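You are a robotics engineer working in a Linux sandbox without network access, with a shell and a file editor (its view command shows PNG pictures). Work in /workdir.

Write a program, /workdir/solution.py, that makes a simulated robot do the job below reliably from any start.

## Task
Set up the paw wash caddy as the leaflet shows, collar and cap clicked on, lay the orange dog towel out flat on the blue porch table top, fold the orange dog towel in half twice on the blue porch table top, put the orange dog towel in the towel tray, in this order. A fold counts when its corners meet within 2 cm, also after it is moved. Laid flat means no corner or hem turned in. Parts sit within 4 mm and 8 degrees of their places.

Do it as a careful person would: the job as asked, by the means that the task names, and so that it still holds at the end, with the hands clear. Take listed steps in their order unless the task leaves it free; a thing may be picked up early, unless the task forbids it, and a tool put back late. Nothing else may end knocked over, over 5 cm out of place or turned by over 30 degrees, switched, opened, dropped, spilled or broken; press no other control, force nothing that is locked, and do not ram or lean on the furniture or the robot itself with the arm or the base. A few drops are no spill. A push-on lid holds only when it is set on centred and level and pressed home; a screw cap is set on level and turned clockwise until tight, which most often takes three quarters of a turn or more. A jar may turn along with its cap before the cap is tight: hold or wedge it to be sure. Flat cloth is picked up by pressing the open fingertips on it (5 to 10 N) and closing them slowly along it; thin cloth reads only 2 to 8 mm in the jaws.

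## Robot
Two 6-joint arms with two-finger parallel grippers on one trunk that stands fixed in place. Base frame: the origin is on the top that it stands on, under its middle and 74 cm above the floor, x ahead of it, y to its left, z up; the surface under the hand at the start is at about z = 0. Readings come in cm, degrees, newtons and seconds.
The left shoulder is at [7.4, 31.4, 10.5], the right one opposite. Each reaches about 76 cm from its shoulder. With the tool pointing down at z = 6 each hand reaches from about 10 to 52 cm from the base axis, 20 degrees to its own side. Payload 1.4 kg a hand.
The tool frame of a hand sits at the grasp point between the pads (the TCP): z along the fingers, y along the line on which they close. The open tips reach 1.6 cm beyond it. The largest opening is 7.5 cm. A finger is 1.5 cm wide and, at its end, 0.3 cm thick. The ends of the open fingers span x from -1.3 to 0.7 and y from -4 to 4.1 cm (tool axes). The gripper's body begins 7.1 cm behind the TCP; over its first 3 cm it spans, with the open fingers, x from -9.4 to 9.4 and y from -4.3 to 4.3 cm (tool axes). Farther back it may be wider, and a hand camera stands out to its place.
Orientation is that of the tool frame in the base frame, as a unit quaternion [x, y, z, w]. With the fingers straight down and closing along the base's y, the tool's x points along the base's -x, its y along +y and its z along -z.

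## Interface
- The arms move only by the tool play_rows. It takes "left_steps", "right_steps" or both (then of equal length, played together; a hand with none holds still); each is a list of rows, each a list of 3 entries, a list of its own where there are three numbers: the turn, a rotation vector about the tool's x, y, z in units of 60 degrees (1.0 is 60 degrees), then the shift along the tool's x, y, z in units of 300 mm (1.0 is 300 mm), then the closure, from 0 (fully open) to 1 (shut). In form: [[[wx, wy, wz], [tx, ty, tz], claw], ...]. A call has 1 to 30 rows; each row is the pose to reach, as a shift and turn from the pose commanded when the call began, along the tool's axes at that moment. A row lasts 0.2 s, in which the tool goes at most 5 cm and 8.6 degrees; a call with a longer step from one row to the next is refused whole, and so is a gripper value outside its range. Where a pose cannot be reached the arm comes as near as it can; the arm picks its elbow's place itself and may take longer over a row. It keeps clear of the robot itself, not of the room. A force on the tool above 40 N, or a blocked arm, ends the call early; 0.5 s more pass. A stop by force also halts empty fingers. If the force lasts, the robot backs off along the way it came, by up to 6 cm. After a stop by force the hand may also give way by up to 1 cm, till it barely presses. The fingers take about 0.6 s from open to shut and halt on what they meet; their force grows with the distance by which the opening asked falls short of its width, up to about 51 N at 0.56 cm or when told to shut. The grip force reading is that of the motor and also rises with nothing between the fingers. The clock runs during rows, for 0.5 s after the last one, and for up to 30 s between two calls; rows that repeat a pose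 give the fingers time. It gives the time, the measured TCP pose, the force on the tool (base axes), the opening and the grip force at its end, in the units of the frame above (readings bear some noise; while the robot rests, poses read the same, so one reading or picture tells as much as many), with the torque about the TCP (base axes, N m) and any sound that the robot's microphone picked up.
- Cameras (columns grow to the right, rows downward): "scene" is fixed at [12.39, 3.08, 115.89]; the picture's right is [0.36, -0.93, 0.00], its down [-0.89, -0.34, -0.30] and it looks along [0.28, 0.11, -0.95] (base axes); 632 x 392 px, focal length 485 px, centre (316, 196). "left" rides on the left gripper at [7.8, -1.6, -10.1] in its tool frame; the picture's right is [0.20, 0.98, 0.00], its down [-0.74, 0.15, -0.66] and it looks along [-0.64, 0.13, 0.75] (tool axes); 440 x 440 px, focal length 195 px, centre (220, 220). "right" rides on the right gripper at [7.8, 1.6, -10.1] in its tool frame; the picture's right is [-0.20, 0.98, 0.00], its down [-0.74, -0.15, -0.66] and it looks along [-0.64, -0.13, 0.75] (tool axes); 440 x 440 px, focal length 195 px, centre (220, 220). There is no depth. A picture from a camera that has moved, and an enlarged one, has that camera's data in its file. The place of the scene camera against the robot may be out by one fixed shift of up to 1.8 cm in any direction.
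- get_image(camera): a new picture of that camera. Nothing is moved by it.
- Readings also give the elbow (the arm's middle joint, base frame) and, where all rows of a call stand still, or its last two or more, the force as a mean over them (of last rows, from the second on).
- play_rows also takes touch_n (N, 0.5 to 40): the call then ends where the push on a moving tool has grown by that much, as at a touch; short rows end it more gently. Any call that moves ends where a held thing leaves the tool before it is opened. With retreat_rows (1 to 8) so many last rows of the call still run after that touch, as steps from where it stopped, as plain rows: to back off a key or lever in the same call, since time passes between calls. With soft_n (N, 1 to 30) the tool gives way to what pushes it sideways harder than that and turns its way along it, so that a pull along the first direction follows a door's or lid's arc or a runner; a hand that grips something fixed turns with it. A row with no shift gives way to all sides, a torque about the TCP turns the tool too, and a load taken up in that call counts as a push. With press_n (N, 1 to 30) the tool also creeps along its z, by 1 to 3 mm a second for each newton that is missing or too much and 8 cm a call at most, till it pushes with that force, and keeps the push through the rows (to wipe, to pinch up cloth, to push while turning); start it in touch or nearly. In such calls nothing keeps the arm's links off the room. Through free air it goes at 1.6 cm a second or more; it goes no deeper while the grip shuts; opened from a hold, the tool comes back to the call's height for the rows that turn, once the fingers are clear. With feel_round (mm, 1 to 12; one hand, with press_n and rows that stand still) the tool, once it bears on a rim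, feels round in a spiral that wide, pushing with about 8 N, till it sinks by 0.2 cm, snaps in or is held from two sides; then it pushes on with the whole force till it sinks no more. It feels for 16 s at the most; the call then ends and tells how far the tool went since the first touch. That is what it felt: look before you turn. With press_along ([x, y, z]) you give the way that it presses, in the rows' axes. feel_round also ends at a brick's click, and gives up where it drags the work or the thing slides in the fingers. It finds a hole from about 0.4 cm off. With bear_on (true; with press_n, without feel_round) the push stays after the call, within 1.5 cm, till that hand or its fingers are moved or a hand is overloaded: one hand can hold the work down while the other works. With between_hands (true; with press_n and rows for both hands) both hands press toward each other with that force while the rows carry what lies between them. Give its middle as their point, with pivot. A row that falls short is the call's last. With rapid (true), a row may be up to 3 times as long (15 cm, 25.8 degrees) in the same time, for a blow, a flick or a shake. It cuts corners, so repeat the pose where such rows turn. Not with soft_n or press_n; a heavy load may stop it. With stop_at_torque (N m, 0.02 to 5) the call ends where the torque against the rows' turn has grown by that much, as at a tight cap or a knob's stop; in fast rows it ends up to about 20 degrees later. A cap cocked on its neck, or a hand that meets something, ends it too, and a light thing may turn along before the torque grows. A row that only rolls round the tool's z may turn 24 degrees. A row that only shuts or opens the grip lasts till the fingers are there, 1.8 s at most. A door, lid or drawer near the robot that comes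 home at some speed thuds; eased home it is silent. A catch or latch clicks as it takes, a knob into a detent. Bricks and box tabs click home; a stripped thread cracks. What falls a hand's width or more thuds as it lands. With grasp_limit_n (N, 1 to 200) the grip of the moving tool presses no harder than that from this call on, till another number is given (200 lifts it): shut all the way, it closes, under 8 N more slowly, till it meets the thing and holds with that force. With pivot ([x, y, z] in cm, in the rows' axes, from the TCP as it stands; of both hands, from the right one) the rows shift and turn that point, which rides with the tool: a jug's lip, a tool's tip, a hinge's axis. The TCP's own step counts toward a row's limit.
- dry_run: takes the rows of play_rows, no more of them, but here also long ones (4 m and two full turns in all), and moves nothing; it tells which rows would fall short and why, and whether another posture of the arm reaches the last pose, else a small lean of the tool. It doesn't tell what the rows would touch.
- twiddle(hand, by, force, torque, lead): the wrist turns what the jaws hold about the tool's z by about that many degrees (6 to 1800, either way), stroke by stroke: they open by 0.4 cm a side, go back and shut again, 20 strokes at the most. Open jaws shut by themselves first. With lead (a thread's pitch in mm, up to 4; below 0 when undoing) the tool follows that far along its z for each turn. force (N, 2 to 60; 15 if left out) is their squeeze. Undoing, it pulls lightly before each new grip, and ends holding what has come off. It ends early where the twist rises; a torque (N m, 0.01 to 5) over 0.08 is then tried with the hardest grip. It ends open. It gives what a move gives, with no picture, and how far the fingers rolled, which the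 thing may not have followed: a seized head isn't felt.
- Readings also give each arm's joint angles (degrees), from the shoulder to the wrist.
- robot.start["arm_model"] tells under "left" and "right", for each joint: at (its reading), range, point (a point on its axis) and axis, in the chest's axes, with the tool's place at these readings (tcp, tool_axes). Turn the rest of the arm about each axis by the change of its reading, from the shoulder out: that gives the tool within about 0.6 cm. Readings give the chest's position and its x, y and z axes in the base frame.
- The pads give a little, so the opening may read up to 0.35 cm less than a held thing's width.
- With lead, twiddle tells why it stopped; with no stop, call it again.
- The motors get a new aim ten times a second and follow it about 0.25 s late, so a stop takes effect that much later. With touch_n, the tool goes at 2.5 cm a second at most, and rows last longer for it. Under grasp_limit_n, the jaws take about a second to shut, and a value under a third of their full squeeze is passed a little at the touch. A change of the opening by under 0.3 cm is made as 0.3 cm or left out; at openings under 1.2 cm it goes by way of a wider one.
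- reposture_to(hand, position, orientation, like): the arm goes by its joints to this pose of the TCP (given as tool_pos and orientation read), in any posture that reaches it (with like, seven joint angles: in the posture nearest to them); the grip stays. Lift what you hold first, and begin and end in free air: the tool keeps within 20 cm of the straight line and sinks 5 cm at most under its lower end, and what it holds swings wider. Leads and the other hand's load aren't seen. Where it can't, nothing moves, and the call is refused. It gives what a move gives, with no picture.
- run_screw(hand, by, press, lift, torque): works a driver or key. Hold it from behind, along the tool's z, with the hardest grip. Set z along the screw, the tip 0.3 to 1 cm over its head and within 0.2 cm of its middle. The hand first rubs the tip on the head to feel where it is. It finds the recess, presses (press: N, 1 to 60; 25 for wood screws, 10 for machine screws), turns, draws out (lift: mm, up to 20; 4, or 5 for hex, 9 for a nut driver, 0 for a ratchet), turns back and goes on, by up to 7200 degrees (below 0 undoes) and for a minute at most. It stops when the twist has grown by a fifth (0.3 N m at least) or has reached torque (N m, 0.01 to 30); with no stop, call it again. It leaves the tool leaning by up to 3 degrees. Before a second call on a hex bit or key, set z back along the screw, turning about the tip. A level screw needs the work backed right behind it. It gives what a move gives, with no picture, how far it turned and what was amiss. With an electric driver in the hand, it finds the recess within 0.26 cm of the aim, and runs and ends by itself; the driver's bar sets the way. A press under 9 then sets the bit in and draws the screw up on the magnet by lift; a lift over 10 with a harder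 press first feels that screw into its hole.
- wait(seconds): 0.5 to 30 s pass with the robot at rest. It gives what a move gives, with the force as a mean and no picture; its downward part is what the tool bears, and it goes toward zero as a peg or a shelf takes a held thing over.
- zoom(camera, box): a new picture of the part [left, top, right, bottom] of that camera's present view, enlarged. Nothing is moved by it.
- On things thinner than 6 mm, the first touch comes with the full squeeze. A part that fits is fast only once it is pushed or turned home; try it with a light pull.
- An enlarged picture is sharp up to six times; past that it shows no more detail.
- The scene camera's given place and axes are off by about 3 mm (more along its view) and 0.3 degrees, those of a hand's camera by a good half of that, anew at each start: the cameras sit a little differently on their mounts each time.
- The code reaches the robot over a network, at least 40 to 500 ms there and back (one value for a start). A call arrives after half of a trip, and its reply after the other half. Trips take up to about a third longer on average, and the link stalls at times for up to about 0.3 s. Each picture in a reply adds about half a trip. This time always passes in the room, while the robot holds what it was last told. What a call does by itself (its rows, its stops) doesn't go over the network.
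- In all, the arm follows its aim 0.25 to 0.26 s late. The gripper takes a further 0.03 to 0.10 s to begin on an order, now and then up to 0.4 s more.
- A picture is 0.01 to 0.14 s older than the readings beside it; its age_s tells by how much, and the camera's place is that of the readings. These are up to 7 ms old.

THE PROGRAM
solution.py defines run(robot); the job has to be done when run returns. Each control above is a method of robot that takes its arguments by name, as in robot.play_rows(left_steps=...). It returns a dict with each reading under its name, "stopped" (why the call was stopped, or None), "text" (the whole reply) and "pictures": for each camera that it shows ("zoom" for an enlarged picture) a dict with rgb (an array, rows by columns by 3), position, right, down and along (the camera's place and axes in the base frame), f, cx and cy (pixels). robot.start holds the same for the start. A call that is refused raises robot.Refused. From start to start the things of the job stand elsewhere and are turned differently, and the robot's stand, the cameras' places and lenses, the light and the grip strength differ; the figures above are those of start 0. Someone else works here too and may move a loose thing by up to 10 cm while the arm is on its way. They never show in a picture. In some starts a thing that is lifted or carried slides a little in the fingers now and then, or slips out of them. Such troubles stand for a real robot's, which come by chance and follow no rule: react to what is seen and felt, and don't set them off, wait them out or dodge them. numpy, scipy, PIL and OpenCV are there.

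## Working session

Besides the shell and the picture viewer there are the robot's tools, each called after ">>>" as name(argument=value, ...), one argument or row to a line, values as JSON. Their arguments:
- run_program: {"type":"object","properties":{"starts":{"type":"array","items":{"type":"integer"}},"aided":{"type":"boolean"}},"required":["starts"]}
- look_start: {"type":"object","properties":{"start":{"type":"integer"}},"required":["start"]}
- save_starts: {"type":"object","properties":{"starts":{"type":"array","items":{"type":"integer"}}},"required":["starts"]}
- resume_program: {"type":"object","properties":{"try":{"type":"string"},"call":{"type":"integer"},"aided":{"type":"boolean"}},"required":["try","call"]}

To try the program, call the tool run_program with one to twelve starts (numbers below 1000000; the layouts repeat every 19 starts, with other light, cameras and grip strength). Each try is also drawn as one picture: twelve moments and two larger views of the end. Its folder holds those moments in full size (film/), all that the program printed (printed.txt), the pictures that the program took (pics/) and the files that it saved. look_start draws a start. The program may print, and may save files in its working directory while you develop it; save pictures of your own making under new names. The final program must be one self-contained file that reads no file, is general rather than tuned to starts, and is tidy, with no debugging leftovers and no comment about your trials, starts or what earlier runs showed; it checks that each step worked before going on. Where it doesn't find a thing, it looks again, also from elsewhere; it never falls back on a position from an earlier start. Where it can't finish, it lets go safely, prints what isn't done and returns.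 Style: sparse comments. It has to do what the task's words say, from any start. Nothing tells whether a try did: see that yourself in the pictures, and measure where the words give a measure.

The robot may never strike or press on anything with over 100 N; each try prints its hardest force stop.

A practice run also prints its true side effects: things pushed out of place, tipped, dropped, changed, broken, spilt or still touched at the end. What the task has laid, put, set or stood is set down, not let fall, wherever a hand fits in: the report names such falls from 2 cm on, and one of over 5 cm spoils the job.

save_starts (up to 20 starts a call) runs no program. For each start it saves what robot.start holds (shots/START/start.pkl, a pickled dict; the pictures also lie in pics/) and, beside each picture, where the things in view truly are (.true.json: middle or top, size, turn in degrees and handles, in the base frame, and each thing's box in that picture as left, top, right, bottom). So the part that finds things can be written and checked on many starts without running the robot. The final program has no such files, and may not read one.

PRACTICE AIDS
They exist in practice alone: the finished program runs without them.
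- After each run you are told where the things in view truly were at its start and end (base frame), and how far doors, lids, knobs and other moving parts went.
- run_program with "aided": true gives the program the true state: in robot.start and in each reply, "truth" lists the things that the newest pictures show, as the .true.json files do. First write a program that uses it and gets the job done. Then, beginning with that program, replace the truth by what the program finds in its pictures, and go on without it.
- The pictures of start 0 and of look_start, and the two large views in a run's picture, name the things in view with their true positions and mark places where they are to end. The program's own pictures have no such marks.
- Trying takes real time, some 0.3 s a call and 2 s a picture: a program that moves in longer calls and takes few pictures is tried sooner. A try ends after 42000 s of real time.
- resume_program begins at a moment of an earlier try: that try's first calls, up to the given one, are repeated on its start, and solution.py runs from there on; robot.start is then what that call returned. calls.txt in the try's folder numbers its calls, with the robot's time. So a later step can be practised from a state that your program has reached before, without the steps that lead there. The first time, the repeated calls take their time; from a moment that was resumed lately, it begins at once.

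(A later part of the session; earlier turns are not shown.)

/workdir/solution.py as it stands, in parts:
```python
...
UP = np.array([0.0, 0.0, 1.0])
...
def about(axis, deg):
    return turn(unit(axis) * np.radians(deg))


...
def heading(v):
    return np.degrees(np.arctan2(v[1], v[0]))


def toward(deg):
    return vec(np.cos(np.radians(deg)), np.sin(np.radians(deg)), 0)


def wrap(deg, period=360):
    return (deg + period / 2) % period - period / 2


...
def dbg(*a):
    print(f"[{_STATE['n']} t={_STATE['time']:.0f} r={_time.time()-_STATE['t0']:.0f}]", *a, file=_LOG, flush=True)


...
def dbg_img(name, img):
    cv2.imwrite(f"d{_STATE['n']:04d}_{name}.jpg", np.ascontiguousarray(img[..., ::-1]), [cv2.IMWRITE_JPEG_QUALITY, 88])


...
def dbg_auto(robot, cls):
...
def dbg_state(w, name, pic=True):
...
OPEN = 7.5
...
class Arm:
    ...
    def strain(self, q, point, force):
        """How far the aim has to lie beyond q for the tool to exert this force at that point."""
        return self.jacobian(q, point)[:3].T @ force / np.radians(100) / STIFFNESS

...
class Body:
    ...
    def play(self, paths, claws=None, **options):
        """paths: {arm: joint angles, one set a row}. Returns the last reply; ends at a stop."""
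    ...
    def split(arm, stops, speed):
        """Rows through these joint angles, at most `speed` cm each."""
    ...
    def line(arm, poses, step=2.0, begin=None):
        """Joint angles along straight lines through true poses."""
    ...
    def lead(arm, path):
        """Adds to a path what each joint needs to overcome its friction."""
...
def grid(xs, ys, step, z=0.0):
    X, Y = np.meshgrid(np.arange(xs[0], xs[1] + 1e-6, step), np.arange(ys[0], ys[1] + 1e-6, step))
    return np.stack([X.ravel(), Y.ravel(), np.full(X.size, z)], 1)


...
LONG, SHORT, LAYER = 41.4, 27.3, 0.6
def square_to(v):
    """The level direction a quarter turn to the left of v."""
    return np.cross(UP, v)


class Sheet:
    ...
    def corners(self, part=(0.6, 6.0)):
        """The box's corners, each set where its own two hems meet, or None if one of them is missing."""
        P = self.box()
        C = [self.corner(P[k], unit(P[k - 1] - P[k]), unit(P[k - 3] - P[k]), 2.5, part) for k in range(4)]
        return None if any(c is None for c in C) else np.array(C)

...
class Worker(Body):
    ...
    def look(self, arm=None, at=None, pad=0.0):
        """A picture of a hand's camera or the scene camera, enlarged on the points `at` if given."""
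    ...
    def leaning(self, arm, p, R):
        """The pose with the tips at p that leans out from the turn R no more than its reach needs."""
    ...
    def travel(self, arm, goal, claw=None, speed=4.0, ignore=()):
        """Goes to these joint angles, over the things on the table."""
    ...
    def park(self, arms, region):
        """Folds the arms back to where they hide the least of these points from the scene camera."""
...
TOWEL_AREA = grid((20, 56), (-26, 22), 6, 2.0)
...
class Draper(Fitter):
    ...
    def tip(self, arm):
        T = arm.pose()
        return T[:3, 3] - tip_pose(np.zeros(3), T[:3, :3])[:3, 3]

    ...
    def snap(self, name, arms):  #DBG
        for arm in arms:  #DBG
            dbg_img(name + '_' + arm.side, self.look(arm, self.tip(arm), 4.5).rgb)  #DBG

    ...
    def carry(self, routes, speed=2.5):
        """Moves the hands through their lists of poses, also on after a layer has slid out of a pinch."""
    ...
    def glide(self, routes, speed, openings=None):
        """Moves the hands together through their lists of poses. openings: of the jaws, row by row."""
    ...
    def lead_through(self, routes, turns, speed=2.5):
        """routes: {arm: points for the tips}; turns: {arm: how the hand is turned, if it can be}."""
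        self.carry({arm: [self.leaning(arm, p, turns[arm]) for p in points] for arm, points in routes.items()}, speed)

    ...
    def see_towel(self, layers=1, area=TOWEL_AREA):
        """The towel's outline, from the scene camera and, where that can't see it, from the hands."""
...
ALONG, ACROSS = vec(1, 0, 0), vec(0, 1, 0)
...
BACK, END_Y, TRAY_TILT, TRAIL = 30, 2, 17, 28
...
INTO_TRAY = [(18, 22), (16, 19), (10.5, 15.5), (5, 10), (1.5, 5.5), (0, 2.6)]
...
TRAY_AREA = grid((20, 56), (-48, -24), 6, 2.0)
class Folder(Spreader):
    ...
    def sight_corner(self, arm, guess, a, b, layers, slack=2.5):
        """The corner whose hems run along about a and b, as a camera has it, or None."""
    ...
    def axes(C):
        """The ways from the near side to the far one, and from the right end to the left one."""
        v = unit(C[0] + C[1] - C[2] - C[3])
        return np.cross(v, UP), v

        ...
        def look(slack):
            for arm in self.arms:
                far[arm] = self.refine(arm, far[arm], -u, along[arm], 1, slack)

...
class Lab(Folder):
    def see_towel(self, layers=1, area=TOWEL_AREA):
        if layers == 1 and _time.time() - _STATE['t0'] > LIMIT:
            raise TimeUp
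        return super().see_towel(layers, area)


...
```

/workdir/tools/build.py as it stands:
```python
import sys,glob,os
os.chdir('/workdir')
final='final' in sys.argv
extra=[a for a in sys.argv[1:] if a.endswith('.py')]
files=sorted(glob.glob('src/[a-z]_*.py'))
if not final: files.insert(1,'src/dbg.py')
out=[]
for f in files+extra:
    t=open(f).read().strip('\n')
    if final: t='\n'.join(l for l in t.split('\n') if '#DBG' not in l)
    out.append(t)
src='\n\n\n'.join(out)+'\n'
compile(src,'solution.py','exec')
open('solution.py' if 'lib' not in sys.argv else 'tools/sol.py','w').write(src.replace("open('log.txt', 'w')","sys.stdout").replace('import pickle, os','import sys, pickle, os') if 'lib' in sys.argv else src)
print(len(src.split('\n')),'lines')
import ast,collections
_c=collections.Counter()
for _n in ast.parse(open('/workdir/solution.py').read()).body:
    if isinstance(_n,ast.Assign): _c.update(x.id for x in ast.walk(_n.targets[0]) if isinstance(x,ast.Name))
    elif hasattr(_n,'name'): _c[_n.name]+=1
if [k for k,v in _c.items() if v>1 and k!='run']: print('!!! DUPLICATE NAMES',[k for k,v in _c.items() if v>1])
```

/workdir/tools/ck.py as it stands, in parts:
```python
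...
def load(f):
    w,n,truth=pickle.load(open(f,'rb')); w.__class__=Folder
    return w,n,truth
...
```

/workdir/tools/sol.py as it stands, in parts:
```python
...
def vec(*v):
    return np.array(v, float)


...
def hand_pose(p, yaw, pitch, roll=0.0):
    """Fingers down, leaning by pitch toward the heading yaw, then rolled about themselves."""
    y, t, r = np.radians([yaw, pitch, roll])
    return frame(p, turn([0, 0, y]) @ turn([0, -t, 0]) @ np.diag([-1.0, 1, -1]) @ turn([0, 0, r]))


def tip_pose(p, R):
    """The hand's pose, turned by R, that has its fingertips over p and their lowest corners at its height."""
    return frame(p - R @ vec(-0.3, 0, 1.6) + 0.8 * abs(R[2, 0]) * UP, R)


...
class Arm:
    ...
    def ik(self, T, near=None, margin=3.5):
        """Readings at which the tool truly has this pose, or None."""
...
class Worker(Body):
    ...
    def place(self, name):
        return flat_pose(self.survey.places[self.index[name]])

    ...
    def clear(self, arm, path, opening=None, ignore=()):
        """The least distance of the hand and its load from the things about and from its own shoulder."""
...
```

```bash
cd /workdir && cat src/b_arm.py && cat src/dbg.py
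```

```text
JOINTS = [0, 1, 3, 4, 5, 6]
DRAG = vec(0.18, 1.0, 0.7, 0.7, 0.5, 0.45)
STIFFNESS = np.radians([80, 80, 80, 10, 10, 10])
RUN_UP = vec(0.5, 0.9, 0.9, 1.0, 0.9, 1.0)
OPEN = 7.5
DEG6 = vec(1, 1, 1, *np.radians([1, 1, 1]))


class Arm:
    """Kinematics and state of one arm. `errors` holds base shift, joint offsets and camera shift."""

    def __init__(self, side, start):
        self.side = side
        self.out = 1 if side == 'left' else -1
        m = start['arm_model'][side]
        chest = np.array(start['chest position'], float)
        self.zero = np.array(m['at'], float)[JOINTS]
        self.range = np.array(m['range'], float)[JOINTS]
        self.points = np.array(m['point'], float)[JOINTS] + chest
        self.axes = unit(np.array(m['axis'], float)[JOINTS])
        self.tool = frame(m['tcp'] + chest, Rotation.from_matrix(np.array(m['tool_axes']).T).as_matrix())
        self.base = self.points[0] * [1, 1, 0]
        self.errors = np.zeros(18)
        self.claw = 0.0
        self.lag = np.array([-DRAG, DRAG])
        self.update(start)
        self.aim = self.q.copy()
        self.synced = False
        self.mount = inv(self.read) @ View.of(start['pictures'][side]).T

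    def update(self, reply):
        s = self.side
        self.read = frame(reply[s + '_tool_pos'], Rotation.from_quat(reply[s + '_orientation']).as_matrix())
        rounded = np.array(reply[s + '_joint angles'], float)[JOINTS]
        exact = self.solve(self.read, rounded)
        self.q = rounded if exact is None else (rounded + exact) / 2
        self.force = np.array(reply[s + '_contact_force'], float)
        self.opening = reply[s + '_opening']

    def chain(self, q):
        R, t, points, axes = np.eye(3), np.zeros(3), [], []
        for point, axis, a in zip(self.points, self.axes, np.radians(q - self.zero)):
            points.append(R @ point + t)
            axes.append(R @ axis)
            Q = turn(axis * a)
            R, t = R @ Q, R @ (point - Q @ point) + t
        return frame(t, R) @ self.tool, np.array(points), np.array(axes)

    def solve(self, T, q):
        q = np.array(q, float)
        for _ in range(20):
            now, points, axes = self.chain(q)
            e = np.r_[T[:3, 3] - now[:3, 3], 20 * turn_of(T[:3, :3] @ now[:3, :3].T)]
            if np.abs(e).max() < 2e-3:
                return q
            J = np.vstack([np.cross(axes, now[:3, 3] - points).T, 20 * axes.T])
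            step = np.linalg.solve(J.T @ J + 0.05 * np.eye(6), J.T @ e)
            q += np.degrees(step * min(1, 0.5 / np.abs(step).max()))
        return None

    def stand(self, errors):
        return frame(self.base, np.eye(3)) @ twist(errors[:6] * DEG6) @ frame(-self.base, np.eye(3))

    def pose(self, q=None, errors=None):
        """Where the tool truly is at these readings."""
        errors = self.errors if errors is None else errors
        return self.stand(errors) @ self.chain((self.q if q is None else q) + errors[6:12])[0]

    def lens(self, errors=None):
        return self.mount @ twist((self.errors if errors is None else errors)[12:] * DEG6)

    def camera(self, q=None, errors=None):
        return self.pose(q, errors) @ self.lens(errors)

    def ik(self, T, near=None, margin=3.5):
        """Readings at which the tool truly has this pose, or None."""
        if near is None:
            bearing = heading(T[:3, 3] - self.base)
            near = vec(self.axes[0, 2] * bearing, 30, 85, 45, 90, 0)
            for roll in (0, 70, -70):
                q = self.ik(T, near + [0, 0, 0, 0, 0, roll], margin)
                if q is not None:
                    return q
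            return None
        q = self.solve(inv(self.stand(self.errors)) @ T, near + self.errors[6:12])
        if q is None:
            return None
        q -= self.errors[6:12]
        return q if (q > self.range[:, 0] + margin).all() and (q < self.range[:, 1] - margin).all() else None

    def trail(self, way):
        """How far each joint stays behind its aim when it moves this way (1 or -1)."""
        return np.where(way > 0, self.lag[1], self.lag[0])

    def learn(self, way):
        """Takes the present lag as that of the joints that have just come this way (0: unknown)."""
        lag = np.clip(self.aim - self.q, -2.5 * DRAG - 0.3, 2.5 * DRAG + 0.3)
        change = np.where(way == 0, 0, lag - self.trail(way))
        self.lag = self.lag + change * np.where([way < 0, way > 0], 1.0, 0.5)
        middle = self.lag.mean(0)
        half = np.clip((self.lag[1] - self.lag[0]) / 2, 0.6 * DRAG, 1.6 * DRAG)
        middle = np.where(way == 0, middle, lag - way * half)
        self.lag = np.array([middle - half, middle + half])

    def jacobian(self, q, point):
        """Shift (cm) and turn (degrees) of a point of the room that rides with the tool, per degree."""
        _, points, axes = self.chain(q + self.errors[6:12])
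        stand = self.stand(self.errors)
        axes = axes @ stand[:3, :3].T
        return np.vstack([np.radians(1) * np.cross(axes, point - apply(stand, points)).T, axes.T])

    def strain(self, q, point, force):
        """How far the aim has to lie beyond q for the tool to exert this force at that point."""
        return self.jacobian(q, point)[:3].T @ force / np.radians(100) / STIFFNESS

    def bearing(self, p):
        return heading(p - self.base)

    def links(self, q=None):
        """Balls (centres, radii) that wrap the arm up to the wrist."""
        P = apply(self.stand(self.errors), self.chain((self.q if q is None else q) + self.errors[6:12])[1])
        P[0, 2] = 0
        balls = [(a + t * (b - a), r) for a, b, r in zip(P[:-1], P[1:], (5, 5, 6, 4.5, 4.5))
                 for t in np.linspace(0, 1, int(np.linalg.norm(b - a) / 3) + 2)]
        return np.array([c for c, _ in balls]), np.array([r for _, r in balls], float)


def hand_shape(opening):
    """Balls (centres in tool axes, radii) that wrap the fingers and the gripper's body."""
    balls = []
    for z in np.arange(1.2, -6.1, -0.8):
        thick = np.interp(-z, [-1.6, 5.5], [0.2, 1.15])
        heel = np.interp(-z, [-1.6, 2.5, 4, 5.2], [-1.1, -5, -6.5, -9.4])
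        for x in np.linspace(0.5 - thick, heel + thick, int((0.5 - heel) / 1.2) + 2):
            balls += [(x, s * (opening / 2 + thick), z, thick + 0.15) for s in (1, -1)]
    balls += [(x, y, -7.4, 1.4) for x in np.linspace(-8.2, -0.6, 5) for y in np.linspace(-4, 4, 5)]
    balls += [(-4.4, 0, z, 3.3) for z in (-10, -13, -16)]
    balls = np.array(balls)
    return balls[:, :3], balls[:, 3]


def hand_balls(arm, opening):
    centres, radii = hand_shape(opening)
    eye = arm.mount[:3, 3] - 1.1 * arm.mount[:3, 2]
    rod = [eye + t * (vec(-2, 0, -12) - eye) for t in (0, 0.25, 0.45, 0.65, 0.85)]
    return np.vstack([centres, rod]), np.r_[radii, 1.9, 1, 1, 1, 1]


class Body:
    """Both arms, moved through rows that are worked out in joint angles."""

    def __init__(self, robot):
        self.robot = robot
        self.left, self.right = Arm('left', robot.start), Arm('right', robot.start)
        self.arms = (self.left, self.right)
        self.heard = ''

    def call(self, name, **args):
        try:
            reply = getattr(self.robot, name)(**args)
        except self.robot.Refused as why:
            raise Failed(f'{name} was refused: {why}')
        for arm in self.arms:
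            if arm.side + '_tool_pos' in reply:
                arm.update(reply)
        self.heard += str(reply.get('heard', ''))
        dbg_call(self, name, args, reply)  #DBG
        return reply

    def sync(self, arm):
        """After a stop the commanded pose is unknown: command one outright."""
        aim = np.clip(arm.aim, arm.range[:, 0] + 2, arm.range[:, 1] - 2)
        T = arm.chain(aim)[0]
        try:
            self.call('reposture_to', hand=arm.side, position=T[:3, 3].tolist(),
                      orientation=Rotation.from_matrix(T[:3, :3]).as_quat().tolist(),
                      like=np.insert(arm.q, 2, 0).tolist())
        except Failed as why:
            dbg('no sync', why)  #DBG
            return
        arm.aim, arm.synced = aim, True

    def play(self, paths, claws=None, **options):
        """paths: {arm: joint angles, one set a row}. Returns the last reply; ends at a stop."""
        n = max(len(p) for p in paths.values())
        claws = {arm: np.atleast_1d((claws or {}).get(arm, arm.claw)) for arm in paths}
        for first in range(0, n, 30):
            args = dict(options)
            for arm, path in paths.items():
                part, shut = ([rows[min(k, len(rows) - 1)] for k in range(first, min(n, first + 30))]
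                              for rows in (path, claws[arm]))
                back = inv(arm.chain(arm.aim)[0])
                steps = [back @ arm.chain(q)[0] for q in part]
                args[arm.side + '_steps'] = [[(np.degrees(turn_of(D[:3, :3])) / 60).tolist(),
                                              (D[:3, 3] / 30).tolist(), float(c)] for D, c in zip(steps, shut)]
                arm.aim, arm.claw = np.array(part[-1]), shut[-1]
            reply = self.call('play_rows', **args)
            short = any('out of reach' in key for key in reply)
            if reply['stopped'] or short or 'press_n' in options:
                for arm in paths:
                    arm.aim, arm.synced = arm.q.copy(), False
                reply['stopped'] = reply['stopped'] or (short and 'out of reach') or None
                break
        return reply

    @staticmethod
    def split(arm, stops, speed):
        """Rows through these joint angles, at most `speed` cm each."""
        rows, last = [], arm.aim
        for q in stops:
            far, angle = gap(arm.chain(last)[0], arm.chain(q)[0])
            swing = np.abs(q - last).max()
            n = int(max(far / speed, angle / min(6.0, 3 * speed), swing / min(5.0, 3 * speed))) + 1
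            rows += [last + (q - last) * k / n for k in range(1, n + 1)]
            last = q
        return rows

    @staticmethod
    def line(arm, poses, step=2.0, begin=None):
        """Joint angles along straight lines through true poses."""
        q = arm.q if begin is None else begin
        last, out = arm.pose(q), []
        for T in poses:
            far, angle = gap(last, T)
            n = int(max(far / step, angle / 6)) + 1
            for k in range(1, n + 1):
                q = arm.ik(blend(last, T, k / n), q, margin=2.5 if k == n else 0.5)
                if q is None:
                    raise Failed(f'the {arm.side} hand cannot reach {np.round(T[:3, 3])}')
                out.append(q)
            last = T
        return out

    @staticmethod
    def lead(arm, path):
        """Adds to a path what each joint needs to overcome its friction."""
        out, last, ahead = [], arm.q, np.clip(arm.aim - arm.q, *arm.lag)
        for q in path:
            ahead = np.clip(ahead + 12 * DRAG * (q - last), *arm.lag)
            out.append(np.clip(q + ahead, arm.range[:, 0] + 1.2, arm.range[:, 1] - 1.2))
            last = q
        return out

    def follow(self, arm, path, speed=3.0, claw=None, **options):
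        rows = self.split(arm, self.lead(arm, path), speed)
        return self.play({arm: rows}, None if claw is None else {arm: claw}, **options)

    def move(self, arm, *poses, speed=3.0, claw=None, **options):
        return self.follow(arm, self.line(arm, poses, 0.8 * speed), speed, claw, **options)

    def arrive(self, arm, T, away):
        """Backs off toward `away` and comes to T in one run of every joint, so that their lag repeats."""
        back, goal = self.line(arm, [shifted(T, away), T], 99)[-2:]
        way = np.where(goal >= back, 1, -1)
        back = goal - way * np.maximum(np.abs(goal - back), RUN_UP)
        aims = [back + arm.trail(np.where(way * (back - arm.q) < 0, -way, way)), back + arm.trail(way), goal + arm.trail(way)]
        rows = self.split(arm, aims[:1], 1.5) + aims[:1] + [aims[1] + t * (aims[2] - aims[1]) for t in (0.25, 0.5, 0.75, 1, 1, 1)]
        reply = self.play({arm: rows})
        if not reply['stopped']:
            arm.learn(way)
        return reply

    def grip(self, arm, width, rows=3, **options):
        return self.play({arm: [arm.aim] * rows}, {arm: float(np.clip(1 - width / OPEN, 0, 1))}, **options)
import pickle, os, json, time as _time
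_LOG = open('log.txt', 'w')
_STATE = {'n': 0, 'truth': {}, 't0': _time.time(), 'time': 0}
np.set_printoptions(suppress=True, linewidth=200, precision=2)


def dbg(*a):
    print(f"[{_STATE['n']} t={_STATE['time']:.0f} r={_time.time()-_STATE['t0']:.0f}]", *a, file=_LOG, flush=True)


def dbg_call(body, name, args, reply):
    _STATE['n'] += 1
    _STATE['time'] = reply.get('time', _STATE['time'])
    for t in reply.get('truth', []) or []:
        _STATE['truth'][t['name']] = t
    _STATE['reply'] = reply
    if 'left_moment' in reply:
        _STATE.setdefault('trace', []).append((_STATE['n'], name, [(a.aim.copy(), a.q.copy(), a.force.copy(), np.array(reply[a.side + '_moment']), a.opening) for a in body.arms]))
    known = ('stopped', 'text', 'time', 'truth', 'pictures', 'taken', 'chest position', 'chest axes')
    known += ('stops so far',)
    extra = {k: v for k, v in reply.items() if k not in known and not k.startswith(('left_', 'right_')) and 'joints allow' not in k and 'times; it has' not in k}
    if reply.get('stopped') or extra:
        dbg('   reply', name, reply.get('stopped'), extra)


def truth(name):
    for k, t in _STATE['truth'].items():
        if name in k:
            return t


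def dbg_img(name, img):
    cv2.imwrite(f"d{_STATE['n']:04d}_{name}.jpg", np.ascontiguousarray(img[..., ::-1]), [cv2.IMWRITE_JPEG_QUALITY, 88])


def dbg_save(name, obj):
    pickle.dump(obj, open(f"d{_STATE['n']:04d}_{name}.pkl", 'wb'))


def _register():
    import sys, types
    m = types.ModuleType('<run_path>')
    m.__dict__.update({k: v for k, v in globals().items() if isinstance(v, type)})
    sys.modules['<run_path>'] = m


def dbg_keep(w, name):
    _register()
    robot, w.robot = w.robot, None
    pickle.dump((w, _STATE['n'], _STATE['truth']), open(f"ck_{name}_{_STATE['n']}.pkl", 'wb'))
    w.robot = robot


def dbg_resume(robot, path, cls=None):
    _register()
    w, _STATE['n'], _STATE['truth'] = pickle.load(open('/workdir/runs/' + path, 'rb'))
    w.robot = robot
    if hasattr(w.survey, 'caddies'):
        w.survey.places = w.survey.__dict__.pop('caddies')
        w.marks, w.index = {'caddy': Caddy(w.filled), 'tray': Tray()}, {'caddy': len(w.survey.places) - 1}
    if cls:
        w.__class__ = cls
    return w


def dbg_part(name, view, items):
    im = np.ascontiguousarray(view.rgb).copy()
    for part, T in items:
        P = (part.edges if hasattr(part, 'edges') else part.outline)(apply(inv(T), view.eye))[0]
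        for u in view.project(apply(T, P)):
            cv2.circle(im, (int(round(u[0] * 4)), int(round(u[1] * 4))), 3, (255, 255, 0), -1, cv2.LINE_AA, 2)
    dbg_img(name, im)


def tilt(T):
    return np.degrees(turn_of(T[:3, :3]))[:2] if abs(T[2, 2]) < 0 else np.degrees(np.arcsin(T[:2, 2]))


def dbg_off(w, name, T):
    t, c = truth({'balm': 'balm stick'}.get(name, name)), truth('caddy')
    if t is None or c is None:
        return None
    return apply(inv(w.caddy), apply(T, PARTS[name].height / 2 * UP)) - (np.array(t['centre']) - np.array(c['centre']) * [1, 1, 0])


def dbg_towel(w, name='', box=None):
    v = w.look(None, box if box is not None else grid((18, 60), (-26, 22), 6, 2.0), 0)
    dbg_img('towel_' + name, v.rgb)
    t = truth('dog towel')
    if t:
        c = np.array(t['own_corners'])
        dbg('towel', name, c.tolist(), 'open', t['lies_open'], 'top', t['top_z'], 'sides', np.linalg.norm(c - np.roll(c, 1, 0), axis=1))
    return v


def dbg_corners():
    return np.array(truth('dog towel')['own_corners']) * [1, 1, 0] + [.35, .4, 0]


AREA = np.array([(x, y, 2.0) for x in range(22, 59, 6) for y in range(-26, 23, 6)])


def dbg_sheet(w, s, e):
    X = s.X[::2, ::2][int(26/.3):int(90/.3), int(3/.3):int(50/.3)]
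    im = np.ascontiguousarray(sample(e.view.rgb, e.view.project(X + 0.3 * UP)))
    px = lambda p: tuple(((p - X[0, 0])[:2] / .3).round().astype(int).tolist())
    for p, k in zip(s.rim[::3], s.sure[::3]):
        if not k:
            cv2.circle(im, px(p), 1, (0, 0, 255), -1)
    for p, a, pl in s.tips():
        cv2.circle(im, px(p), 3, (0, 255, 0), 1)
    dbg_img('sheet', im.transpose(1, 0, 2)[::-1, ::-1])
    t = truth('dog towel')
    if t:
        dbg('towel', np.array(t['own_corners']).tolist(), 'open', t['lies_open'], 'top', t['top_z'])


def dbg_auto(robot, cls):
    import glob
    best = []
    for f in glob.glob('/workdir/runs/*/ck_*.pkl'):
        n = f[:-4].split('_')[-1]
        try:
            times = dict(l.split()[:2] for l in open(os.path.dirname(f) + '/calls.txt') if l[0].isdigit())
            best.append((round(abs(float(times[n]) - robot.start['time']), 1), -os.path.getmtime(f), f))
        except Exception:
            pass
    d, _, f = min(best)
    w = dbg_resume(robot, f[len('/workdir/runs/'):], cls)
    _STATE['from'] = os.path.basename(f).split('_')[1]
    dbg('resumed', f[len('/workdir/runs/'):], d)
    return w


def dbg_state(w, name, pic=True):
    if pic:
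        dbg_img('towel_' + name, w.look(None, grid((20, 54), (-46, 38), 6, 2.0) if name.startswith('tray') else grid((20, 46), (-24, 36), 6, 2.0), 0).rgb)
    t = truth('dog towel')
    if t:
        c = np.array(t['own_corners'])
        dbg('TOWEL', name, c.tolist(), 'top', t['top_z'])
        if name[:4] in ('half', 'quar', 'tray'):
            d = c[:, :2]
            dbg('   A-B', d[0] - d[1], 'D-C', d[3] - d[2], *(('B-C', d[1] - d[2], 'A-D', d[0] - d[3], 'max', np.linalg.norm(d[:, None] - d, axis=2).max().round(2)) if name[:4] != 'half' else ()))


def dbg_corner(view, sheet, seen, z, arm):
    im = np.ascontiguousarray(view.rgb).copy()
    for u in view.project(sheet.rim[sheet.sure][::2] + z * UP):
        cv2.circle(im, (int(u[0]), int(u[1])), 1, (255, 255, 0), -1)
    if seen is not None:
        u = view.project(seen + z * UP)
        cv2.circle(im, (int(u[0]), int(u[1])), 6, (0, 255, 0), 1)
    dbg_img('corner_' + (arm.side if arm else 'scene'), im)


def dbg_stack(w, name):
    if truth('dog towel'):
        c, arm = dbg_corners().mean(0), w.right
        try:
            w.look_down_on(arm, c)
            v = w.look(arm, c + UP, 6)
            dbg_img('stack_' + name, v.rgb)
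            dbg_save('stack_' + name, (v.rgb, v.T, v.f, v.c, np.array(truth('dog towel')['own_corners'])))
        except Failed as why:
            dbg('no stack view', why)
```

```bash
cd /workdir && sed -n 1,80p src/a_geom.py
```

```text
"""Sets up the paw wash caddy, then spreads and folds the dog towel and puts it in its tray."""
import collections
import copy
import itertools

import cv2
import numpy as np
from scipy import ndimage
from scipy.optimize import least_squares
from scipy.spatial.transform import Rotation

UP = np.array([0.0, 0.0, 1.0])


class Failed(Exception):
    pass


def vec(*v):
    return np.array(v, float)


def unit(v):
    return v / (np.linalg.norm(v, axis=-1, keepdims=True) + 1e-12)


def turn(w):
    """Rotation matrix of a rotation vector (radians)."""
    return cv2.Rodrigues(np.asarray(w, float))[0]


def about(axis, deg):
    return turn(unit(axis) * np.radians(deg))


def turn_of(R):
    return Rotation.from_matrix(R).as_rotvec()


def frame(p, R):
    T = np.eye(4)
    T[:3, :3], T[:3, 3] = R, p
    return T


def upright(p):
    return frame(p, np.eye(3))


def twist(x):
    return frame(x[:3], turn(x[3:6]))


def inv(T):
    return frame(-T[:3, :3].T @ T[:3, 3], T[:3, :3].T)


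def apply(T, X):
    return np.asarray(X, float) @ T[:3, :3].T + T[:3, 3]


def shifted(T, d):
    return frame(T[:3, 3] + d, T[:3, :3])


def blend(A, B, t):
    R = turn(t * turn_of(B[:3, :3] @ A[:3, :3].T)) @ A[:3, :3]
    return frame(A[:3, 3] + t * (B[:3, 3] - A[:3, 3]), R)


def gap(A, B):
    """Distance (cm) and angle (degrees) between two poses."""
    return np.linalg.norm(A[:3, 3] - B[:3, 3]), np.degrees(np.linalg.norm(turn_of(A[:3, :3].T @ B[:3, :3])))


def heading(v):
    return np.degrees(np.arctan2(v[1], v[0]))


def toward(deg):
```

```bash
cd /workdir && sed -n 80,142p src/a_geom.py; cat tools/l.sh tools/s.sh; cat tools/st2.py | head -60; ls runs | tail -15
```

```text
def toward(deg):
    return vec(np.cos(np.radians(deg)), np.sin(np.radians(deg)), 0)


def wrap(deg, period=360):
    return (deg + period / 2) % period - period / 2


def hand_pose(p, yaw, pitch, roll=0.0):
    """Fingers down, leaning by pitch toward the heading yaw, then rolled about themselves."""
    y, t, r = np.radians([yaw, pitch, roll])
    return frame(p, turn([0, 0, y]) @ turn([0, -t, 0]) @ np.diag([-1.0, 1, -1]) @ turn([0, 0, r]))


def tip_pose(p, R):
    """The hand's pose, turned by R, that has its fingertips over p and their lowest corners at its height."""
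    return frame(p - R @ vec(-0.3, 0, 1.6) + 0.8 * abs(R[2, 0]) * UP, R)


class View:
    """A picture with its camera; T maps camera axes (right, down, along) to the room."""

    def __init__(self, rgb, T, f, c):
        self.rgb, self.T, self.f, self.c = rgb, T, f, np.asarray(c, float)

    @classmethod
    def of(cls, pic):
        R = Rotation.from_matrix(np.array([pic['right'], pic['down'], pic['along']], float).T).as_matrix()
        return cls(np.asarray(pic['rgb']), frame(pic['position'], R), pic['f'], (pic['cx'] - 0.5, pic['cy'] - 0.5))

    def at(self, T):
        return View(self.rgb, T, self.f, self.c)

    @property
    def eye(self):
        return self.T[:3, 3]

    def project(self, X):
        d = (np.asarray(X, float) - self.eye) @ self.T[:3, :3]
        return self.c + self.f * d[..., :2] / np.maximum(d[..., 2:], 0.1)

    def ray(self, uv):
        d = (np.asarray(uv, float) - self.c) / self.f
        return np.concatenate([d, np.ones_like(d[..., :1])], -1) @ self.T[:3, :3].T

    def on_plane(self, uv, z):
        d = self.ray(uv)
        return self.eye + d * ((z - self.eye[2]) / np.minimum(d[..., 2:], -1e-3))

    def inside(self, uv, margin=1.0):
        h, w = self.rgb.shape[:2]
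        return ((uv[..., 0] > margin) & (uv[..., 0] < w - 1 - margin)
                & (uv[..., 1] > margin) & (uv[..., 1] < h - 1 - margin))


def sample(img, uv):
    """Bilinear look-up of img at an array of (column, row) points."""
    flat = np.asarray(uv, np.float32).reshape(-1, 2)
    n = len(flat)
    grid = np.zeros((n // 1000 + 1, 1000, 2), np.float32)
    grid.reshape(-1, 2)[:n] = np.clip(flat, -1e4, 1e4)
    out = cv2.remap(img, grid, None, cv2.INTER_LINEAR, borderMode=cv2.BORDER_REPLICATE)
    return out.reshape((-1,) + img.shape[2:])[:n].reshape(np.shape(uv)[:-1] + img.shape[2:])
#!/bin/bash
# usage: l.sh run [pattern-to-drop]  -> compact log
cd /workdir; grep -v -E "${2:-travel|sight }" runs/$1/log.txt | sed -E 's/  +/ /g; s/\[ /[/g; s/ \]/]/g; s/([0-9]\.[0-9][0-9])[0-9]+/\1/g; s/ t=[0-9]+ r=[0-9]+//' | cut -c1-180
#!/bin/bash
# usage: s.sh cols scale regex [run] -> compact log + montage of matching pictures
cd /workdir; R=${4:-$(ls runs | tail -1)}; echo $R; tools/l.sh $R; rm -f v/a.png; python3 tools/mont.py v/a.png $1 $2 $(ls runs/$R/d*.jpg | grep -E "$3")
"""st2.py RUNGLOB: one line per stow"""
import sys,re,glob,ast,numpy as np
np.set_printoptions(suppress=True,precision=1,floatmode='fixed',linewidth=250,sign='+')
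def stows(pat):
  out=[]
  for R in sorted(glob.glob('/workdir/runs/'+pat+'*')):
    order=[0,1,2,3]; cur=None; P={}
    for l in open(R+'/log.txt'):
        if 'PARAMS' in l: P=ast.literal_eval(l.split('PARAMS')[1].strip())
        m=re.search(r'\[(\d+) .*TOWEL (\w+) (\[\[.*\]\])',l)
        if m:
            c=np.array(ast.literal_eval(m.group(3))); st=m.group(2)
            if st=='flat': order=[int(np.argmax((c-c.mean(0))[:,:2]@d)) for d in ([-1,1],[1,1],[1,-1],[-1,-1])]; cur=None
            if st=='quarter': cur=dict(run=R,call=int(m[1]),P=P)
            if cur is not None:
                cur[st]=c[order]
                if st=='tray': out.append(cur); cur=None
        if cur is not None:
            m=re.search(r'\] (holds|shut|corner right|grip|share) (.*)',l)
            if m: cur['_'+m[1].split()[0]]=np.array(re.findall(r'-?\d+\.?\d*',m[2]),float)
  return out
def mx(c): return np.linalg.norm(c[:,None,:2]-c[:,:2],axis=2).max()
if __name__=='__main__':
  for o in sorted(stows(sys.argv[1]),key=lambda o:mx(o['tray'])):
    Q,S,H,T=o['quarter'],o['shut'],o['hang'],o['tray']
    co=o['_corner']; seen=co[:2]+co[2:4]
    print(o['run'][-12:-9],o['run'][-3:],o['call'],'d',o['P'].get('d4'),'tt %4.1f'%o['P'].get('tt',0),'C',Q[2,:2],'seen-C',seen-Q[2,:2],'A,B,D-C',*(Q[[0,1,3],:2]-Q[2,:2]),'zC',Q[2,2],'hold',o['_holds'],'tipz',o['_shut'][2],'g',o['_grip'][0],'zshut',S[[2,3,0,1],2],'%.1f>%.1f'%(mx(Q),mx(T)))
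136_start200
136_start211
136_start213
137_start124
137_start129
137_start132
137_start133
137_start134
137_start135
137_start136
137_start137
137_start138
137_start139
137_start140
137_start141
```

```bash
cd /workdir && cp -r src /tmp/src_ctx15 && grep -h "] edge" runs/13[4-7]*/log.txt | cut -c1-100; python3 -c "
import pickle
s=pickle.load(open('shots/200/start.pkl','rb'))
print(s['arm_model']['right']['range'])
"; ls runs/137_start134 | head -80 | tr '\n' ' '
```

```text
[338 t=537 r=589] edge 20.0 [22.5  -1.54  0.  ]
[310 t=454 r=521] edge 20.5 [23.   -1.13  0.  ]
[300 t=424 r=495] edge 21.25 [23.75 -1.19  0.  ]
[328 t=435 r=517] edge 19.0 [21.5  -1.39  0.  ]
[295 t=382 r=469] edge 20.5 [23.   -1.28  0.  ]
[310 t=424 r=501] edge 14.0 [20.5  -1.06  0.  ]
[360 t=638 r=711] edge 19.5 [22.   -1.89  0.  ]
[309 t=439 r=520] edge 20.5 [23.   -1.58  0.  ]
[312 t=394 r=464] edge 20.0 [22.5  -1.97  0.  ]
[293 t=375 r=435] edge 20.25 [22.75 -1.16  0.  ]
[324 t=531 r=739] edge 19.25 [21.75 -1.18  0.  ]
[341 t=455 r=669] edge 19.25 [21.75 -1.15  0.  ]
[305 t=381 r=535] edge 18.75 [21.25 -1.15  0.  ]
[306 t=390 r=556] edge 19.75 [22.25 -1.76  0.  ]
[356 t=468 r=732] edge 20.0 [22.5  -1.12  0.  ]
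[408 t=551 r=877] edge 20.5 [23.   -1.76  0.  ]
[311 t=415 r=580] edge 18.5 [21.   -1.38  0.  ]
[309 t=385 r=586] edge 18.75 [21.25 -1.55  0.  ]
[323 t=429 r=626] edge 19.25 [21.75 -1.2   0.  ]
[304 t=405 r=611] edge 19.25 [21.75 -1.91  0.  ]
[309 t=386 r=604] edge 20.0 [22.5  -0.79  0.  ]
[313 t=449 r=664] edge 20.0 [22.5  -0.91  0.  ]
[326 t=410 r=623] edge 19.5 [22.   -1.02  0.  ]
[295 t=361 r=536] edge 20.25 [22.75 -1.7   0.  ]
[319 t=414 r=631] edge 19.25 [21.75 -1.01  0.  ]
[318 t=389 r=594] edge 20.25 [22.75 -0.84  0.  ]
[318 t=468 r=675] edge 19.0 [21.5  -1.54  0.  ]
[310 t=423 r=657] edge 20.5 [23.   -0.99  0.  ]
[303 t=412 r=613] edge 14.75 [20.5  -1.18  0.  ]
[292 t=368 r=558] edge 19.5 [22.   -0.63  0.  ]
[339 t=440 r=690] edge 20.5 [23.   -1.23  0.  ]
[303 t=368 r=548] edge 19.0 [21.5  -1.01  0.  ]
[[-148.0, 173.0], [-88.0, 118.0], [0.0, 0.0], [2.0, 175.0], [-88.0, 88.0], [2.0, 178.0], [-118.0, 118.0]]
calls.txt ck_both_316.pkl ck_flat_411.pkl ck_flat_679.pkl ck_flat_872.pkl ck_half_448.pkl ck_half_717.pkl ck_half_910.pkl ck_quarter_473.pkl ck_quarter_742.pkl ck_quarter_941.pkl ck_spread_322.pkl ck_spread_350.pkl ck_spread_369.pkl ck_spread_390.pkl ck_spread_511.pkl ck_spread_526.pkl ck_spread_541.pkl ck_spread_561.pkl ck_spread_583.pkl ck_spread_609.pkl ck_spread_625.pkl ck_spread_644.pkl ck_spread_659.pkl ck_spread_760.pkl ck_spread_775.pkl ck_spread_787.pkl ck_spread_802.pkl ck_spread_819.pkl ck_spread_839.pkl ck_spread_855.pkl ck_spread_983.pkl d0006_mark.jpg d0008_mark.jpg d0010_mark.jpg d0012_mark.jpg d0014_mark.jpg d0016_mark.jpg d0018_mark.jpg d0020_mark.jpg d0022_mark.jpg d0024_mark.jpg d0026_mark.jpg d0028_mark.jpg d0047_see_washer.jpg d0053_see_washer.jpg d0055_gripped_washer.jpg d0057_held_washer.jpg d0059_held_washer.jpg d0060_caddy.jpg d0062_held_washer.jpg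 d0063_caddy.jpg d0065_held_washer.jpg d0066_caddy.jpg d0068_held_washer.jpg d0069_caddy.jpg d0073_held_washer.jpg d0075_held_washer.jpg d0078_seated_washer.jpg d0080_see_liner.jpg d0086_see_liner.jpg d0088_gripped_liner.jpg d0090_held_liner.jpg d0092_held_liner.jpg d0093_base.jpg d0095_held_liner.jpg d0096_base.jpg d0098_held_liner.jpg d0099_base.jpg d0103_held_liner.jpg d0105_held_liner.jpg d0108_seated_liner.jpg d0110_see_collar.jpg d0116_see_collar.jpg d0118_gripped_collar.jpg d0120_held_collar.jpg d0122_held_collar.jpg d0123_base.jpg d0125_held_collar.jpg d0126_base.jpg 
```

View /workdir/start0/pics/000_scene.png

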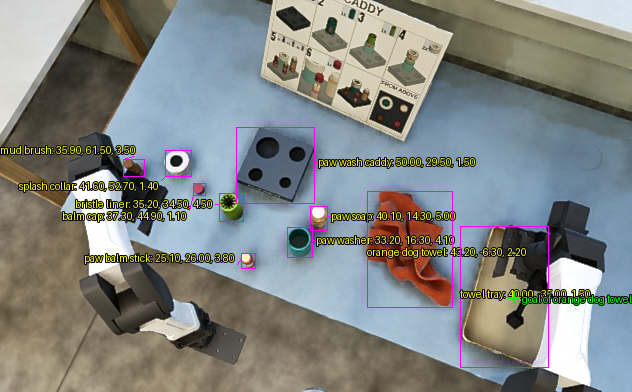

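```bash
cd /workdir && python3 tools/build.py lib && cat tools/ck.py && cat > /tmp/ik1.py <<'E'
import sys; sys.path.insert(0,'/workdir/tools')
from ck import *
from sol import *
np.set_printoptions(suppress=True,precision=1,linewidth=200)
w=load('/workdir/runs/137_start134/ck_quarter_473.pkl')[0]
arm=w.right
print(arm.base, w.edge, w.home, w.place('tray')[:3,3], w.posts.keys())
def R_of(h,tau,s=1): return hand_pose(np.zeros(3),h,tau,s*90)[:3,:3]
for s in (1,-1):
  print('s',s, R_of(90,45,s)[:,0])
for edge in (20,15):
 for yc in (-12,-6,0,6,12):
  for h in (33,45,60,75,90):
    out=[]
    for tau in (30,40,50,60):
      for s in (1,-1):
        R=R_of(h,tau,s)
        T=tip_pose(vec(edge-1.2,yc+2.5,-0.5),R); q=arm.ik(T,margin=4)
        T2=tip_pose(vec(32.3,-39.3,1.3),R); q2=arm.ik(T2,margin=4)
        if q is not None: out.append(f"t{tau}s{s}:{w.clear(arm,[q],4.0,['towel']):.0f}{'P' if q2 is not None else '-'}")
    print(edge,yc,h,*out)
E
python3 /tmp/ik1.py
```

```text
2764 lines
import sys, types, pickle, json, glob, os
sys.path.insert(0,'/workdir/tools')
import sol
from sol import *
from PIL import Image
m=types.ModuleType('<run_path>'); m.__dict__.update(vars(sol)); sys.modules['<run_path>']=m
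m.Lab=Folder
def load(f):
    w,n,truth=pickle.load(open(f,'rb')); w.__class__=Folder
    return w,n,truth
def pic(f):
    d=json.load(open(f[:-4]+'.json'))
    return d,np.array(Image.open(f).convert('RGB'))
def pics(run):
    calls=[int(l.split()[0]) for l in open(run+'/calls.txt') if l[0].isdigit() and l.split()[3] in('zoom','get_image')]
    files=sorted(glob.glob(run+'/pics/*.png'),key=lambda f:int(os.path.basename(f).split('_')[0]))
    files=[f for f in files if int(os.path.basename(f).split('_')[0])>0]
    return calls,files
def view_of(f,T):
    d,rgb=pic(f); d['rgb']=rgb
    return View.of(d).at(T)
[  6. -30.   0.] 19.25 [21.8 -1.   0. ] [ 39.9 -34.7   0. ] dict_keys(['towel', 'mast', 'caddy', 'washer', 'liner', 'collar', 'soap', 'brush', 'balm', 'cap', 'tray'])
s 1 [-1.  0. -0.]
s -1 [ 1. -0. -0.]
20 -12 33 t30s1:2P t30s-1:3- t40s1:-0P t40s-1:2- t50s-1:0- t60s-1:-1-
20 -12 45 t30s1:3P t30s-1:5- t40s1:0P t40s-1:3-
20 -12 60 t30s1:4P t30s-1:3- t40s1:1P t40s-1:1-
20 -12 75 t30s1:5P t30s-1:2- t40s1:4P t40s-1:-0- t50s1:2P
20 -12 90 t30s1:5P t40s1:3P t50s1:2- t60s1:0-
20 -6 33 t30s-1:1- t40s-1:-0- t50s-1:-1- t60s-1:-1-
20 -6 45 t30s1:1P t30s-1:1- t40s1:0P t40s-1:1- t50s-1:1- t60s-1:1-
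20 -6 60 t30s1:1P t30s-1:3- t40s1:1P t40s-1:3- t50s-1:3-
20 -6 75 t30s1:3P t30s-1:4- t40s1:4P t40s-1:4- t50s1:5P
20 -6 90 t30s1:5P t40s1:6P t50s1:8- t60s1:5-
20 0 33 t30s-1:-0- t40s-1:-2- t50s-1:-4- t60s-1:-5-
20 0 45 t30s1:3P t30s-1:0- t40s1:1P t40s-1:-1- t50s1:-1P t50s-1:-2- t60s1:-2P t60s-1:-2-
20 0 60 t30s1:1P t30s-1:1- t40s1:-0P t40s-1:0- t50s1:-1P t50s-1:0- t60s1:-1P t60s-1:-0-
20 0 75 t30s1:1P t30s-1:2- t40s1:1P t40s-1:2- t50s1:1P t50s-1:2- t60s1:1P t60s-1:2-
20 0 90 t30s1:2P t30s-1:4- t40s1:3P t40s-1:4- t50s1:4- t50s-1:4- t60s1:5- t60s-1:4-
20 6 33 t30s-1:2- t40s-1:-0- t50s-1:-2- t60s-1:-4-
20 6 45 t30s1:6P t30s-1:2- t40s1:5P t40s-1:-1- t50s1:3P t50s-1:-3- t60s1:2P t60s-1:-4-
20 6 60 t30s1:4P t30s-1:2- t40s1:3P t40s-1:0- t50s1:1P t50s-1:-1- t60s1:-0P t60s-1:-1-
20 6 75 t30s1:3P t30s-1:2- t40s1:2P t40s-1:2- t50s1:1P t50s-1:1- t60s1:-0P t60s-1:1-
20 6 90 t30s1:3P t30s-1:4- t40s1:2P t40s-1:4- t50s1:2- t50s-1:4- t60s1:2- t60s-1:4-
20 12 33 t30s-1:7- t40s-1:4- t50s-1:3- t60s-1:1-
20 12 45 t30s-1:5- t40s-1:3- t50s1:3P t50s-1:1- t60s1:2P t60s-1:-1-
20 12 60 t30s1:9P t30s-1:5- t40s1:7P t40s-1:2- t50s1:6P t50s-1:1- t60s1:4P t60s-1:-1-
20 12 75 t30s1:7P t30s-1:5- t40s1:5P t40s-1:3- t50s1:4P t50s-1:2- t60s1:3P t60s-1:2-
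20 12 90 t30s1:6P t30s-1:5- t40s1:5P t40s-1:5- t50s1:4- t50s-1:5- t60s1:3- t60s-1:4-
15 -12 33 t30s-1:-0- t40s-1:-1- t50s-1:-3- t60s-1:-4-
15 -12 45 t30s1:-0P t30s-1:1- t40s-1:-0- t50s-1:-1-
15 -12 60 t30s1:1P t30s-1:2- t40s-1:1-
15 -12 75 t30s1:2P t30s-1:1- t40s1:-0P
15 -12 90 t30s1:4P t30s-1:-0- t40s1:3P t50s1:1-
15 -6 33 t30s-1:-4- t40s-1:-5- t50s-1:-5- t60s-1:-5-
15 -6 45 t30s-1:-3- t40s-1:-3- t50s-1:-3- t60s-1:-3-
15 -6 60 t30s1:-3P t30s-1:-2- t40s1:-2P t40s-1:-2- t50s-1:-2-
15 -6 75 t30s1:-1P t30s-1:-1- t40s1:1P t40s-1:-1-
15 -6 90 t30s1:2P t30s-1:-0- t40s1:4P t40s-1:1- t50s1:5-
15 0 33 t30s-1:-5- t40s-1:-7- t50s-1:-8- t60s-1:-8-
15 0 45 t30s-1:-5- t40s-1:-5- t50s-1:-5- t60s-1:-6-
15 0 60 t30s1:-3P t30s-1:-4- t40s1:-5P t40s-1:-5- t50s1:-6P t50s-1:-5- t60s-1:-5-
15 0 75 t30s1:-4P t30s-1:-3- t40s1:-4P t40s-1:-3- t50s1:-3P t50s-1:-3- t60s-1:-3-
15 0 90 t30s1:-2P t30s-1:-1- t40s1:-1P t40s-1:-1- t50s1:-0- t50s-1:-1- t60s1:1-
15 6 33 t30s-1:-1- t40s-1:-3- t50s-1:-5- t60s-1:-5-
15 6 45 t30s-1:-2- t40s-1:-5- t50s-1:-7- t60s-1:-9-
15 6 60 t30s1:2P t30s-1:-3- t40s1:-0P t40s-1:-5- t50s1:-2P t50s-1:-6- t60s1:-4P t60s-1:-6-
15 6 75 t30s1:-1P t30s-1:-2- t40s1:-2P t40s-1:-3- t50s1:-4P t50s-1:-3- t60s1:-5P t60s-1:-4-
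15 6 90 t30s1:-2P t30s-1:-1- t40s1:-3P t40s-1:-1- t50s1:-3- t50s-1:-1- t60s1:-3- t60s-1:-1-
15 12 33 t30s-1:4- t40s-1:3- t50s-1:1- t60s-1:0-
15 12 45 t30s-1:3- t40s-1:1- t50s-1:-1- t60s-1:-3-
15 12 60 t30s1:5P t30s-1:1- t40s1:3P t40s-1:-1- t50s1:1P t50s-1:-3- t60s1:0P t60s-1:-5-
15 12 75 t30s1:5P t30s-1:1- t40s1:3P t40s-1:-1- t50s1:1P t50s-1:-2- t60s1:-0P t60s-1:-3-
15 12 90 t30s1:3P t30s-1:1- t40s1:1P t40s-1:1- t50s1:-0- t50s-1:0- t60s1:-1- t60s-1:0-
```

```bash
cd /workdir && cat > lab/edge.py <<'E'
P = dict(yc=8, over=4.5, h=50, tau=45, press=5, swing=0, bite=3.0, tt=0, at=(9.5, 6.0), stop=9)


class Lab(Folder):
    def slide(self, arm, poses, force):
        path = self.line(arm, poses, 1.0)
        rows = [a + arm.strain(q, arm.pose(q)[:3, 3], -force * UP) for a, q in zip(self.lead(arm, path), path)]
        return self.play({arm: self.split(arm, rows, 2.0)})

    def turn_to_edge(self, C):
        arm = self.left
        u, v = self.axes(C)
        p = C[2] + P['at'][0] * v - P['at'][1] * u
        swing = P['swing'] - heading(v)
        goal = vec(self.edge - P['over'], P['yc'], 0) + about(UP, swing) @ (p - C[2])
        R = hand_pose(p, heading(u), 0)[:3, :3]
        self.travel(arm, arm.ik(self.leaning(arm, p + 9 * UP, R)), 1 - 6.5 / OPEN)
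        self.glide({arm: [tip_pose(p + z * UP, R) for z in (4, 1.9)]}, 1.0)
        push = arm.strain(arm.q, self.tip(arm), -P['press'] * UP)
        self.play({arm: [arm.aim + t * push for t in (0.3, 0.6, 1)]})
        z = self.tip(arm)[2]
        dbg('pressed', self.tip(arm) - p, arm.force)
        dbg_state(self, 'quarter_pressed', False)
        self.slide(arm, [tip_pose(p + t * (goal - p) + z * UP, about(UP, t * swing) @ R) for t in np.linspace(0.05, 1, 20)], P['press'])
        dbg('slid', self.tip(arm) - goal, arm.force)
        self.play({arm: [arm.q + t * (arm.aim - arm.q) for t in (0.5, 0)]})
        self.lead_through({arm: [self.tip(arm) + z * UP for z in (3, 8)]}, {arm: arm.pose()[:3, :3]}, 2.0)
        self.park([arm], TOWEL_AREA - 6 * ALONG)
        dbg_img('towel_edge', self.look(None, grid((12, 42), (0, 30), 6, 2.0), 0).rgb)
        dbg_state(self, 'quarter_edge', False)
        return vec(self.edge - P['over'], P['yc'], 0)

    def take_corner(self, corner):
        arm = self.right
        way, R = toward(P['h']), hand_pose(corner, P['h'], P['tau'], 90)[:3, :3]
        jaw = R[:, 1] * np.sign(R[2, 1])

        def pose(d, z, opening=OPEN):
            return tip_pose(corner + d * way + z * UP + jaw * opening / 2, R)

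        self.travel(arm, arm.ik(pose(-2.5, 6)), 0)
        self.glide({arm: [pose(-2.5, 3)]}, 2.0)
        self.snap('before', [arm])
        seen = self.sight_corner(arm, corner, ALONG, ACROSS, 4, 3.5)
        if P.get('seen', 1) and seen is not None:
            corner = seen
        self.glide({arm: [pose(-2.5, -2.3), pose(0.5, -2.3)]}, 1.5)
        self.snap('under', [arm]); dbg_state(self, 'quarter_under', False)
        self.glide({arm: [pose(P['bite'] - 0.5, -1.2), pose(P['bite'], 0.6)]}, 1.0)
        self.snap('raised', [arm]); dbg_state(self, 'quarter_raised', False)
        widths = np.linspace(OPEN, 1.0, 9)[1:]
        path = [arm.ik(pose(P['bite'], 0.6, w), arm.q, 0) for w in widths]
        self.play({arm: self.lead(arm, path + path[-1:] * 3)}, {arm: np.r_[1 - widths / OPEN, 1, 1, 1]})
        dbg('grip', arm.opening, self.tip(arm) - corner)
        self.snap('shut', [arm]); dbg_state(self, 'quarter_shut', False)
        return R, corner

    def lay_in_tray(self, R, corner):
        arm = self.right
        p, tray = self.tip(arm) * [1, 1, 0], self.place('tray')
        S = about(UP, wrap(heading(tray[:3, 0] * np.sign(tray[0, 0]))))
        trail, way = toward(TRAIL), toward(P['h'])
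        goal = tray[:3, 3] * [1, 1, 0] + S @ (p - corner - vec(LONG / 4 - 0.7, SHORT / 4 - 0.7, 0))
        here, there = p + 8 * trail + 25 * UP, goal + INTO_TRAY[0][0] * S @ trail + 25 * UP
        self.lead_through({arm: [p + 5 * UP, p + 2 * trail + 13 * UP, here]}, {arm: R}, 1.5)
        dbg_state(self, 'quarter_hang', False); dbg('opening', arm.opening); dbg_img('towel_hang', self.look(None, grid((12, 42), (0, 30), 6, 12.0), 0).rgb)
        self.carry({arm: [self.leaning(arm, here + t * (there - here), R) for t in (0.25, 0.5, 0.75, 1)]}, 2.0)
        R = S @ about(square_to(way), P['tt']) @ R
        self.lead_through({arm: [goal + d * S @ trail + h * UP for d, h in INTO_TRAY[:-1] + [(0, 1.9)]]}, {arm: R}, 1.2)
        self.snap('down', [arm]); dbg_state(self, 'quarter_down', False); dbg('opening', arm.opening, self.tip(arm) - goal)
        jaw, way = R[:, 1] * np.sign(R[2, 1]), S @ way
        t = self.tip(arm)
        self.glide({arm: [tip_pose(t + jaw * 1.7, R)]}, 0.4, np.linspace(1.5, 4.5, 5))
        t = self.tip(arm)
        self.lead_through({arm: [t - d * way + z * UP for d, z in ((2.5, 0.8), (4.5, 2.8), (6, 9))]}, {arm: R}, 1.0)


def run(robot):
    w = dbg_auto(robot, Lab)
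    dbg('PARAMS', P)
    try:
        sheet = w.see_towel(4)
        dbg_state(w, 'quarter')
        corner = w.turn_to_edge(sheet.corners())
        if P['stop'] > 1:
            w.lay_in_tray(*w.take_corner(corner))
            w.park(w.arms, TRAY_AREA)
            dbg_state(w, 'tray')
    except Exception:
        import traceback; dbg('STOPPED', traceback.format_exc())
E
python3 tools/build.py lab/edge.py && python3 -m pyflakes solution.py | head; grep -E "TOWEL quarter|max" runs/137_start134/log.txt | head -3
```

```text
2856 lines
[473 t=734 r=1469] TOWEL quarter [[38.4, 0.4, 2.0], [38.1, 1.2, 2.3], [38.9, 0.2, 0.3], [38.8, 0.5, 1.5]] top 4.3
[473 t=734 r=1469]    A-B [ 0.3 -0.8] D-C [-0.1  0.3] B-C [-0.8  1. ] A-D [-0.4 -0.1] max 1.28
[500 t=793 r=1628]    A-B [-0.5  0.2] D-C [ 0.5 -0.5] B-C [ 0.8 -0.5] A-D [-0.2  0.2] max 0.94
python3.13: No module named pyflakes
```

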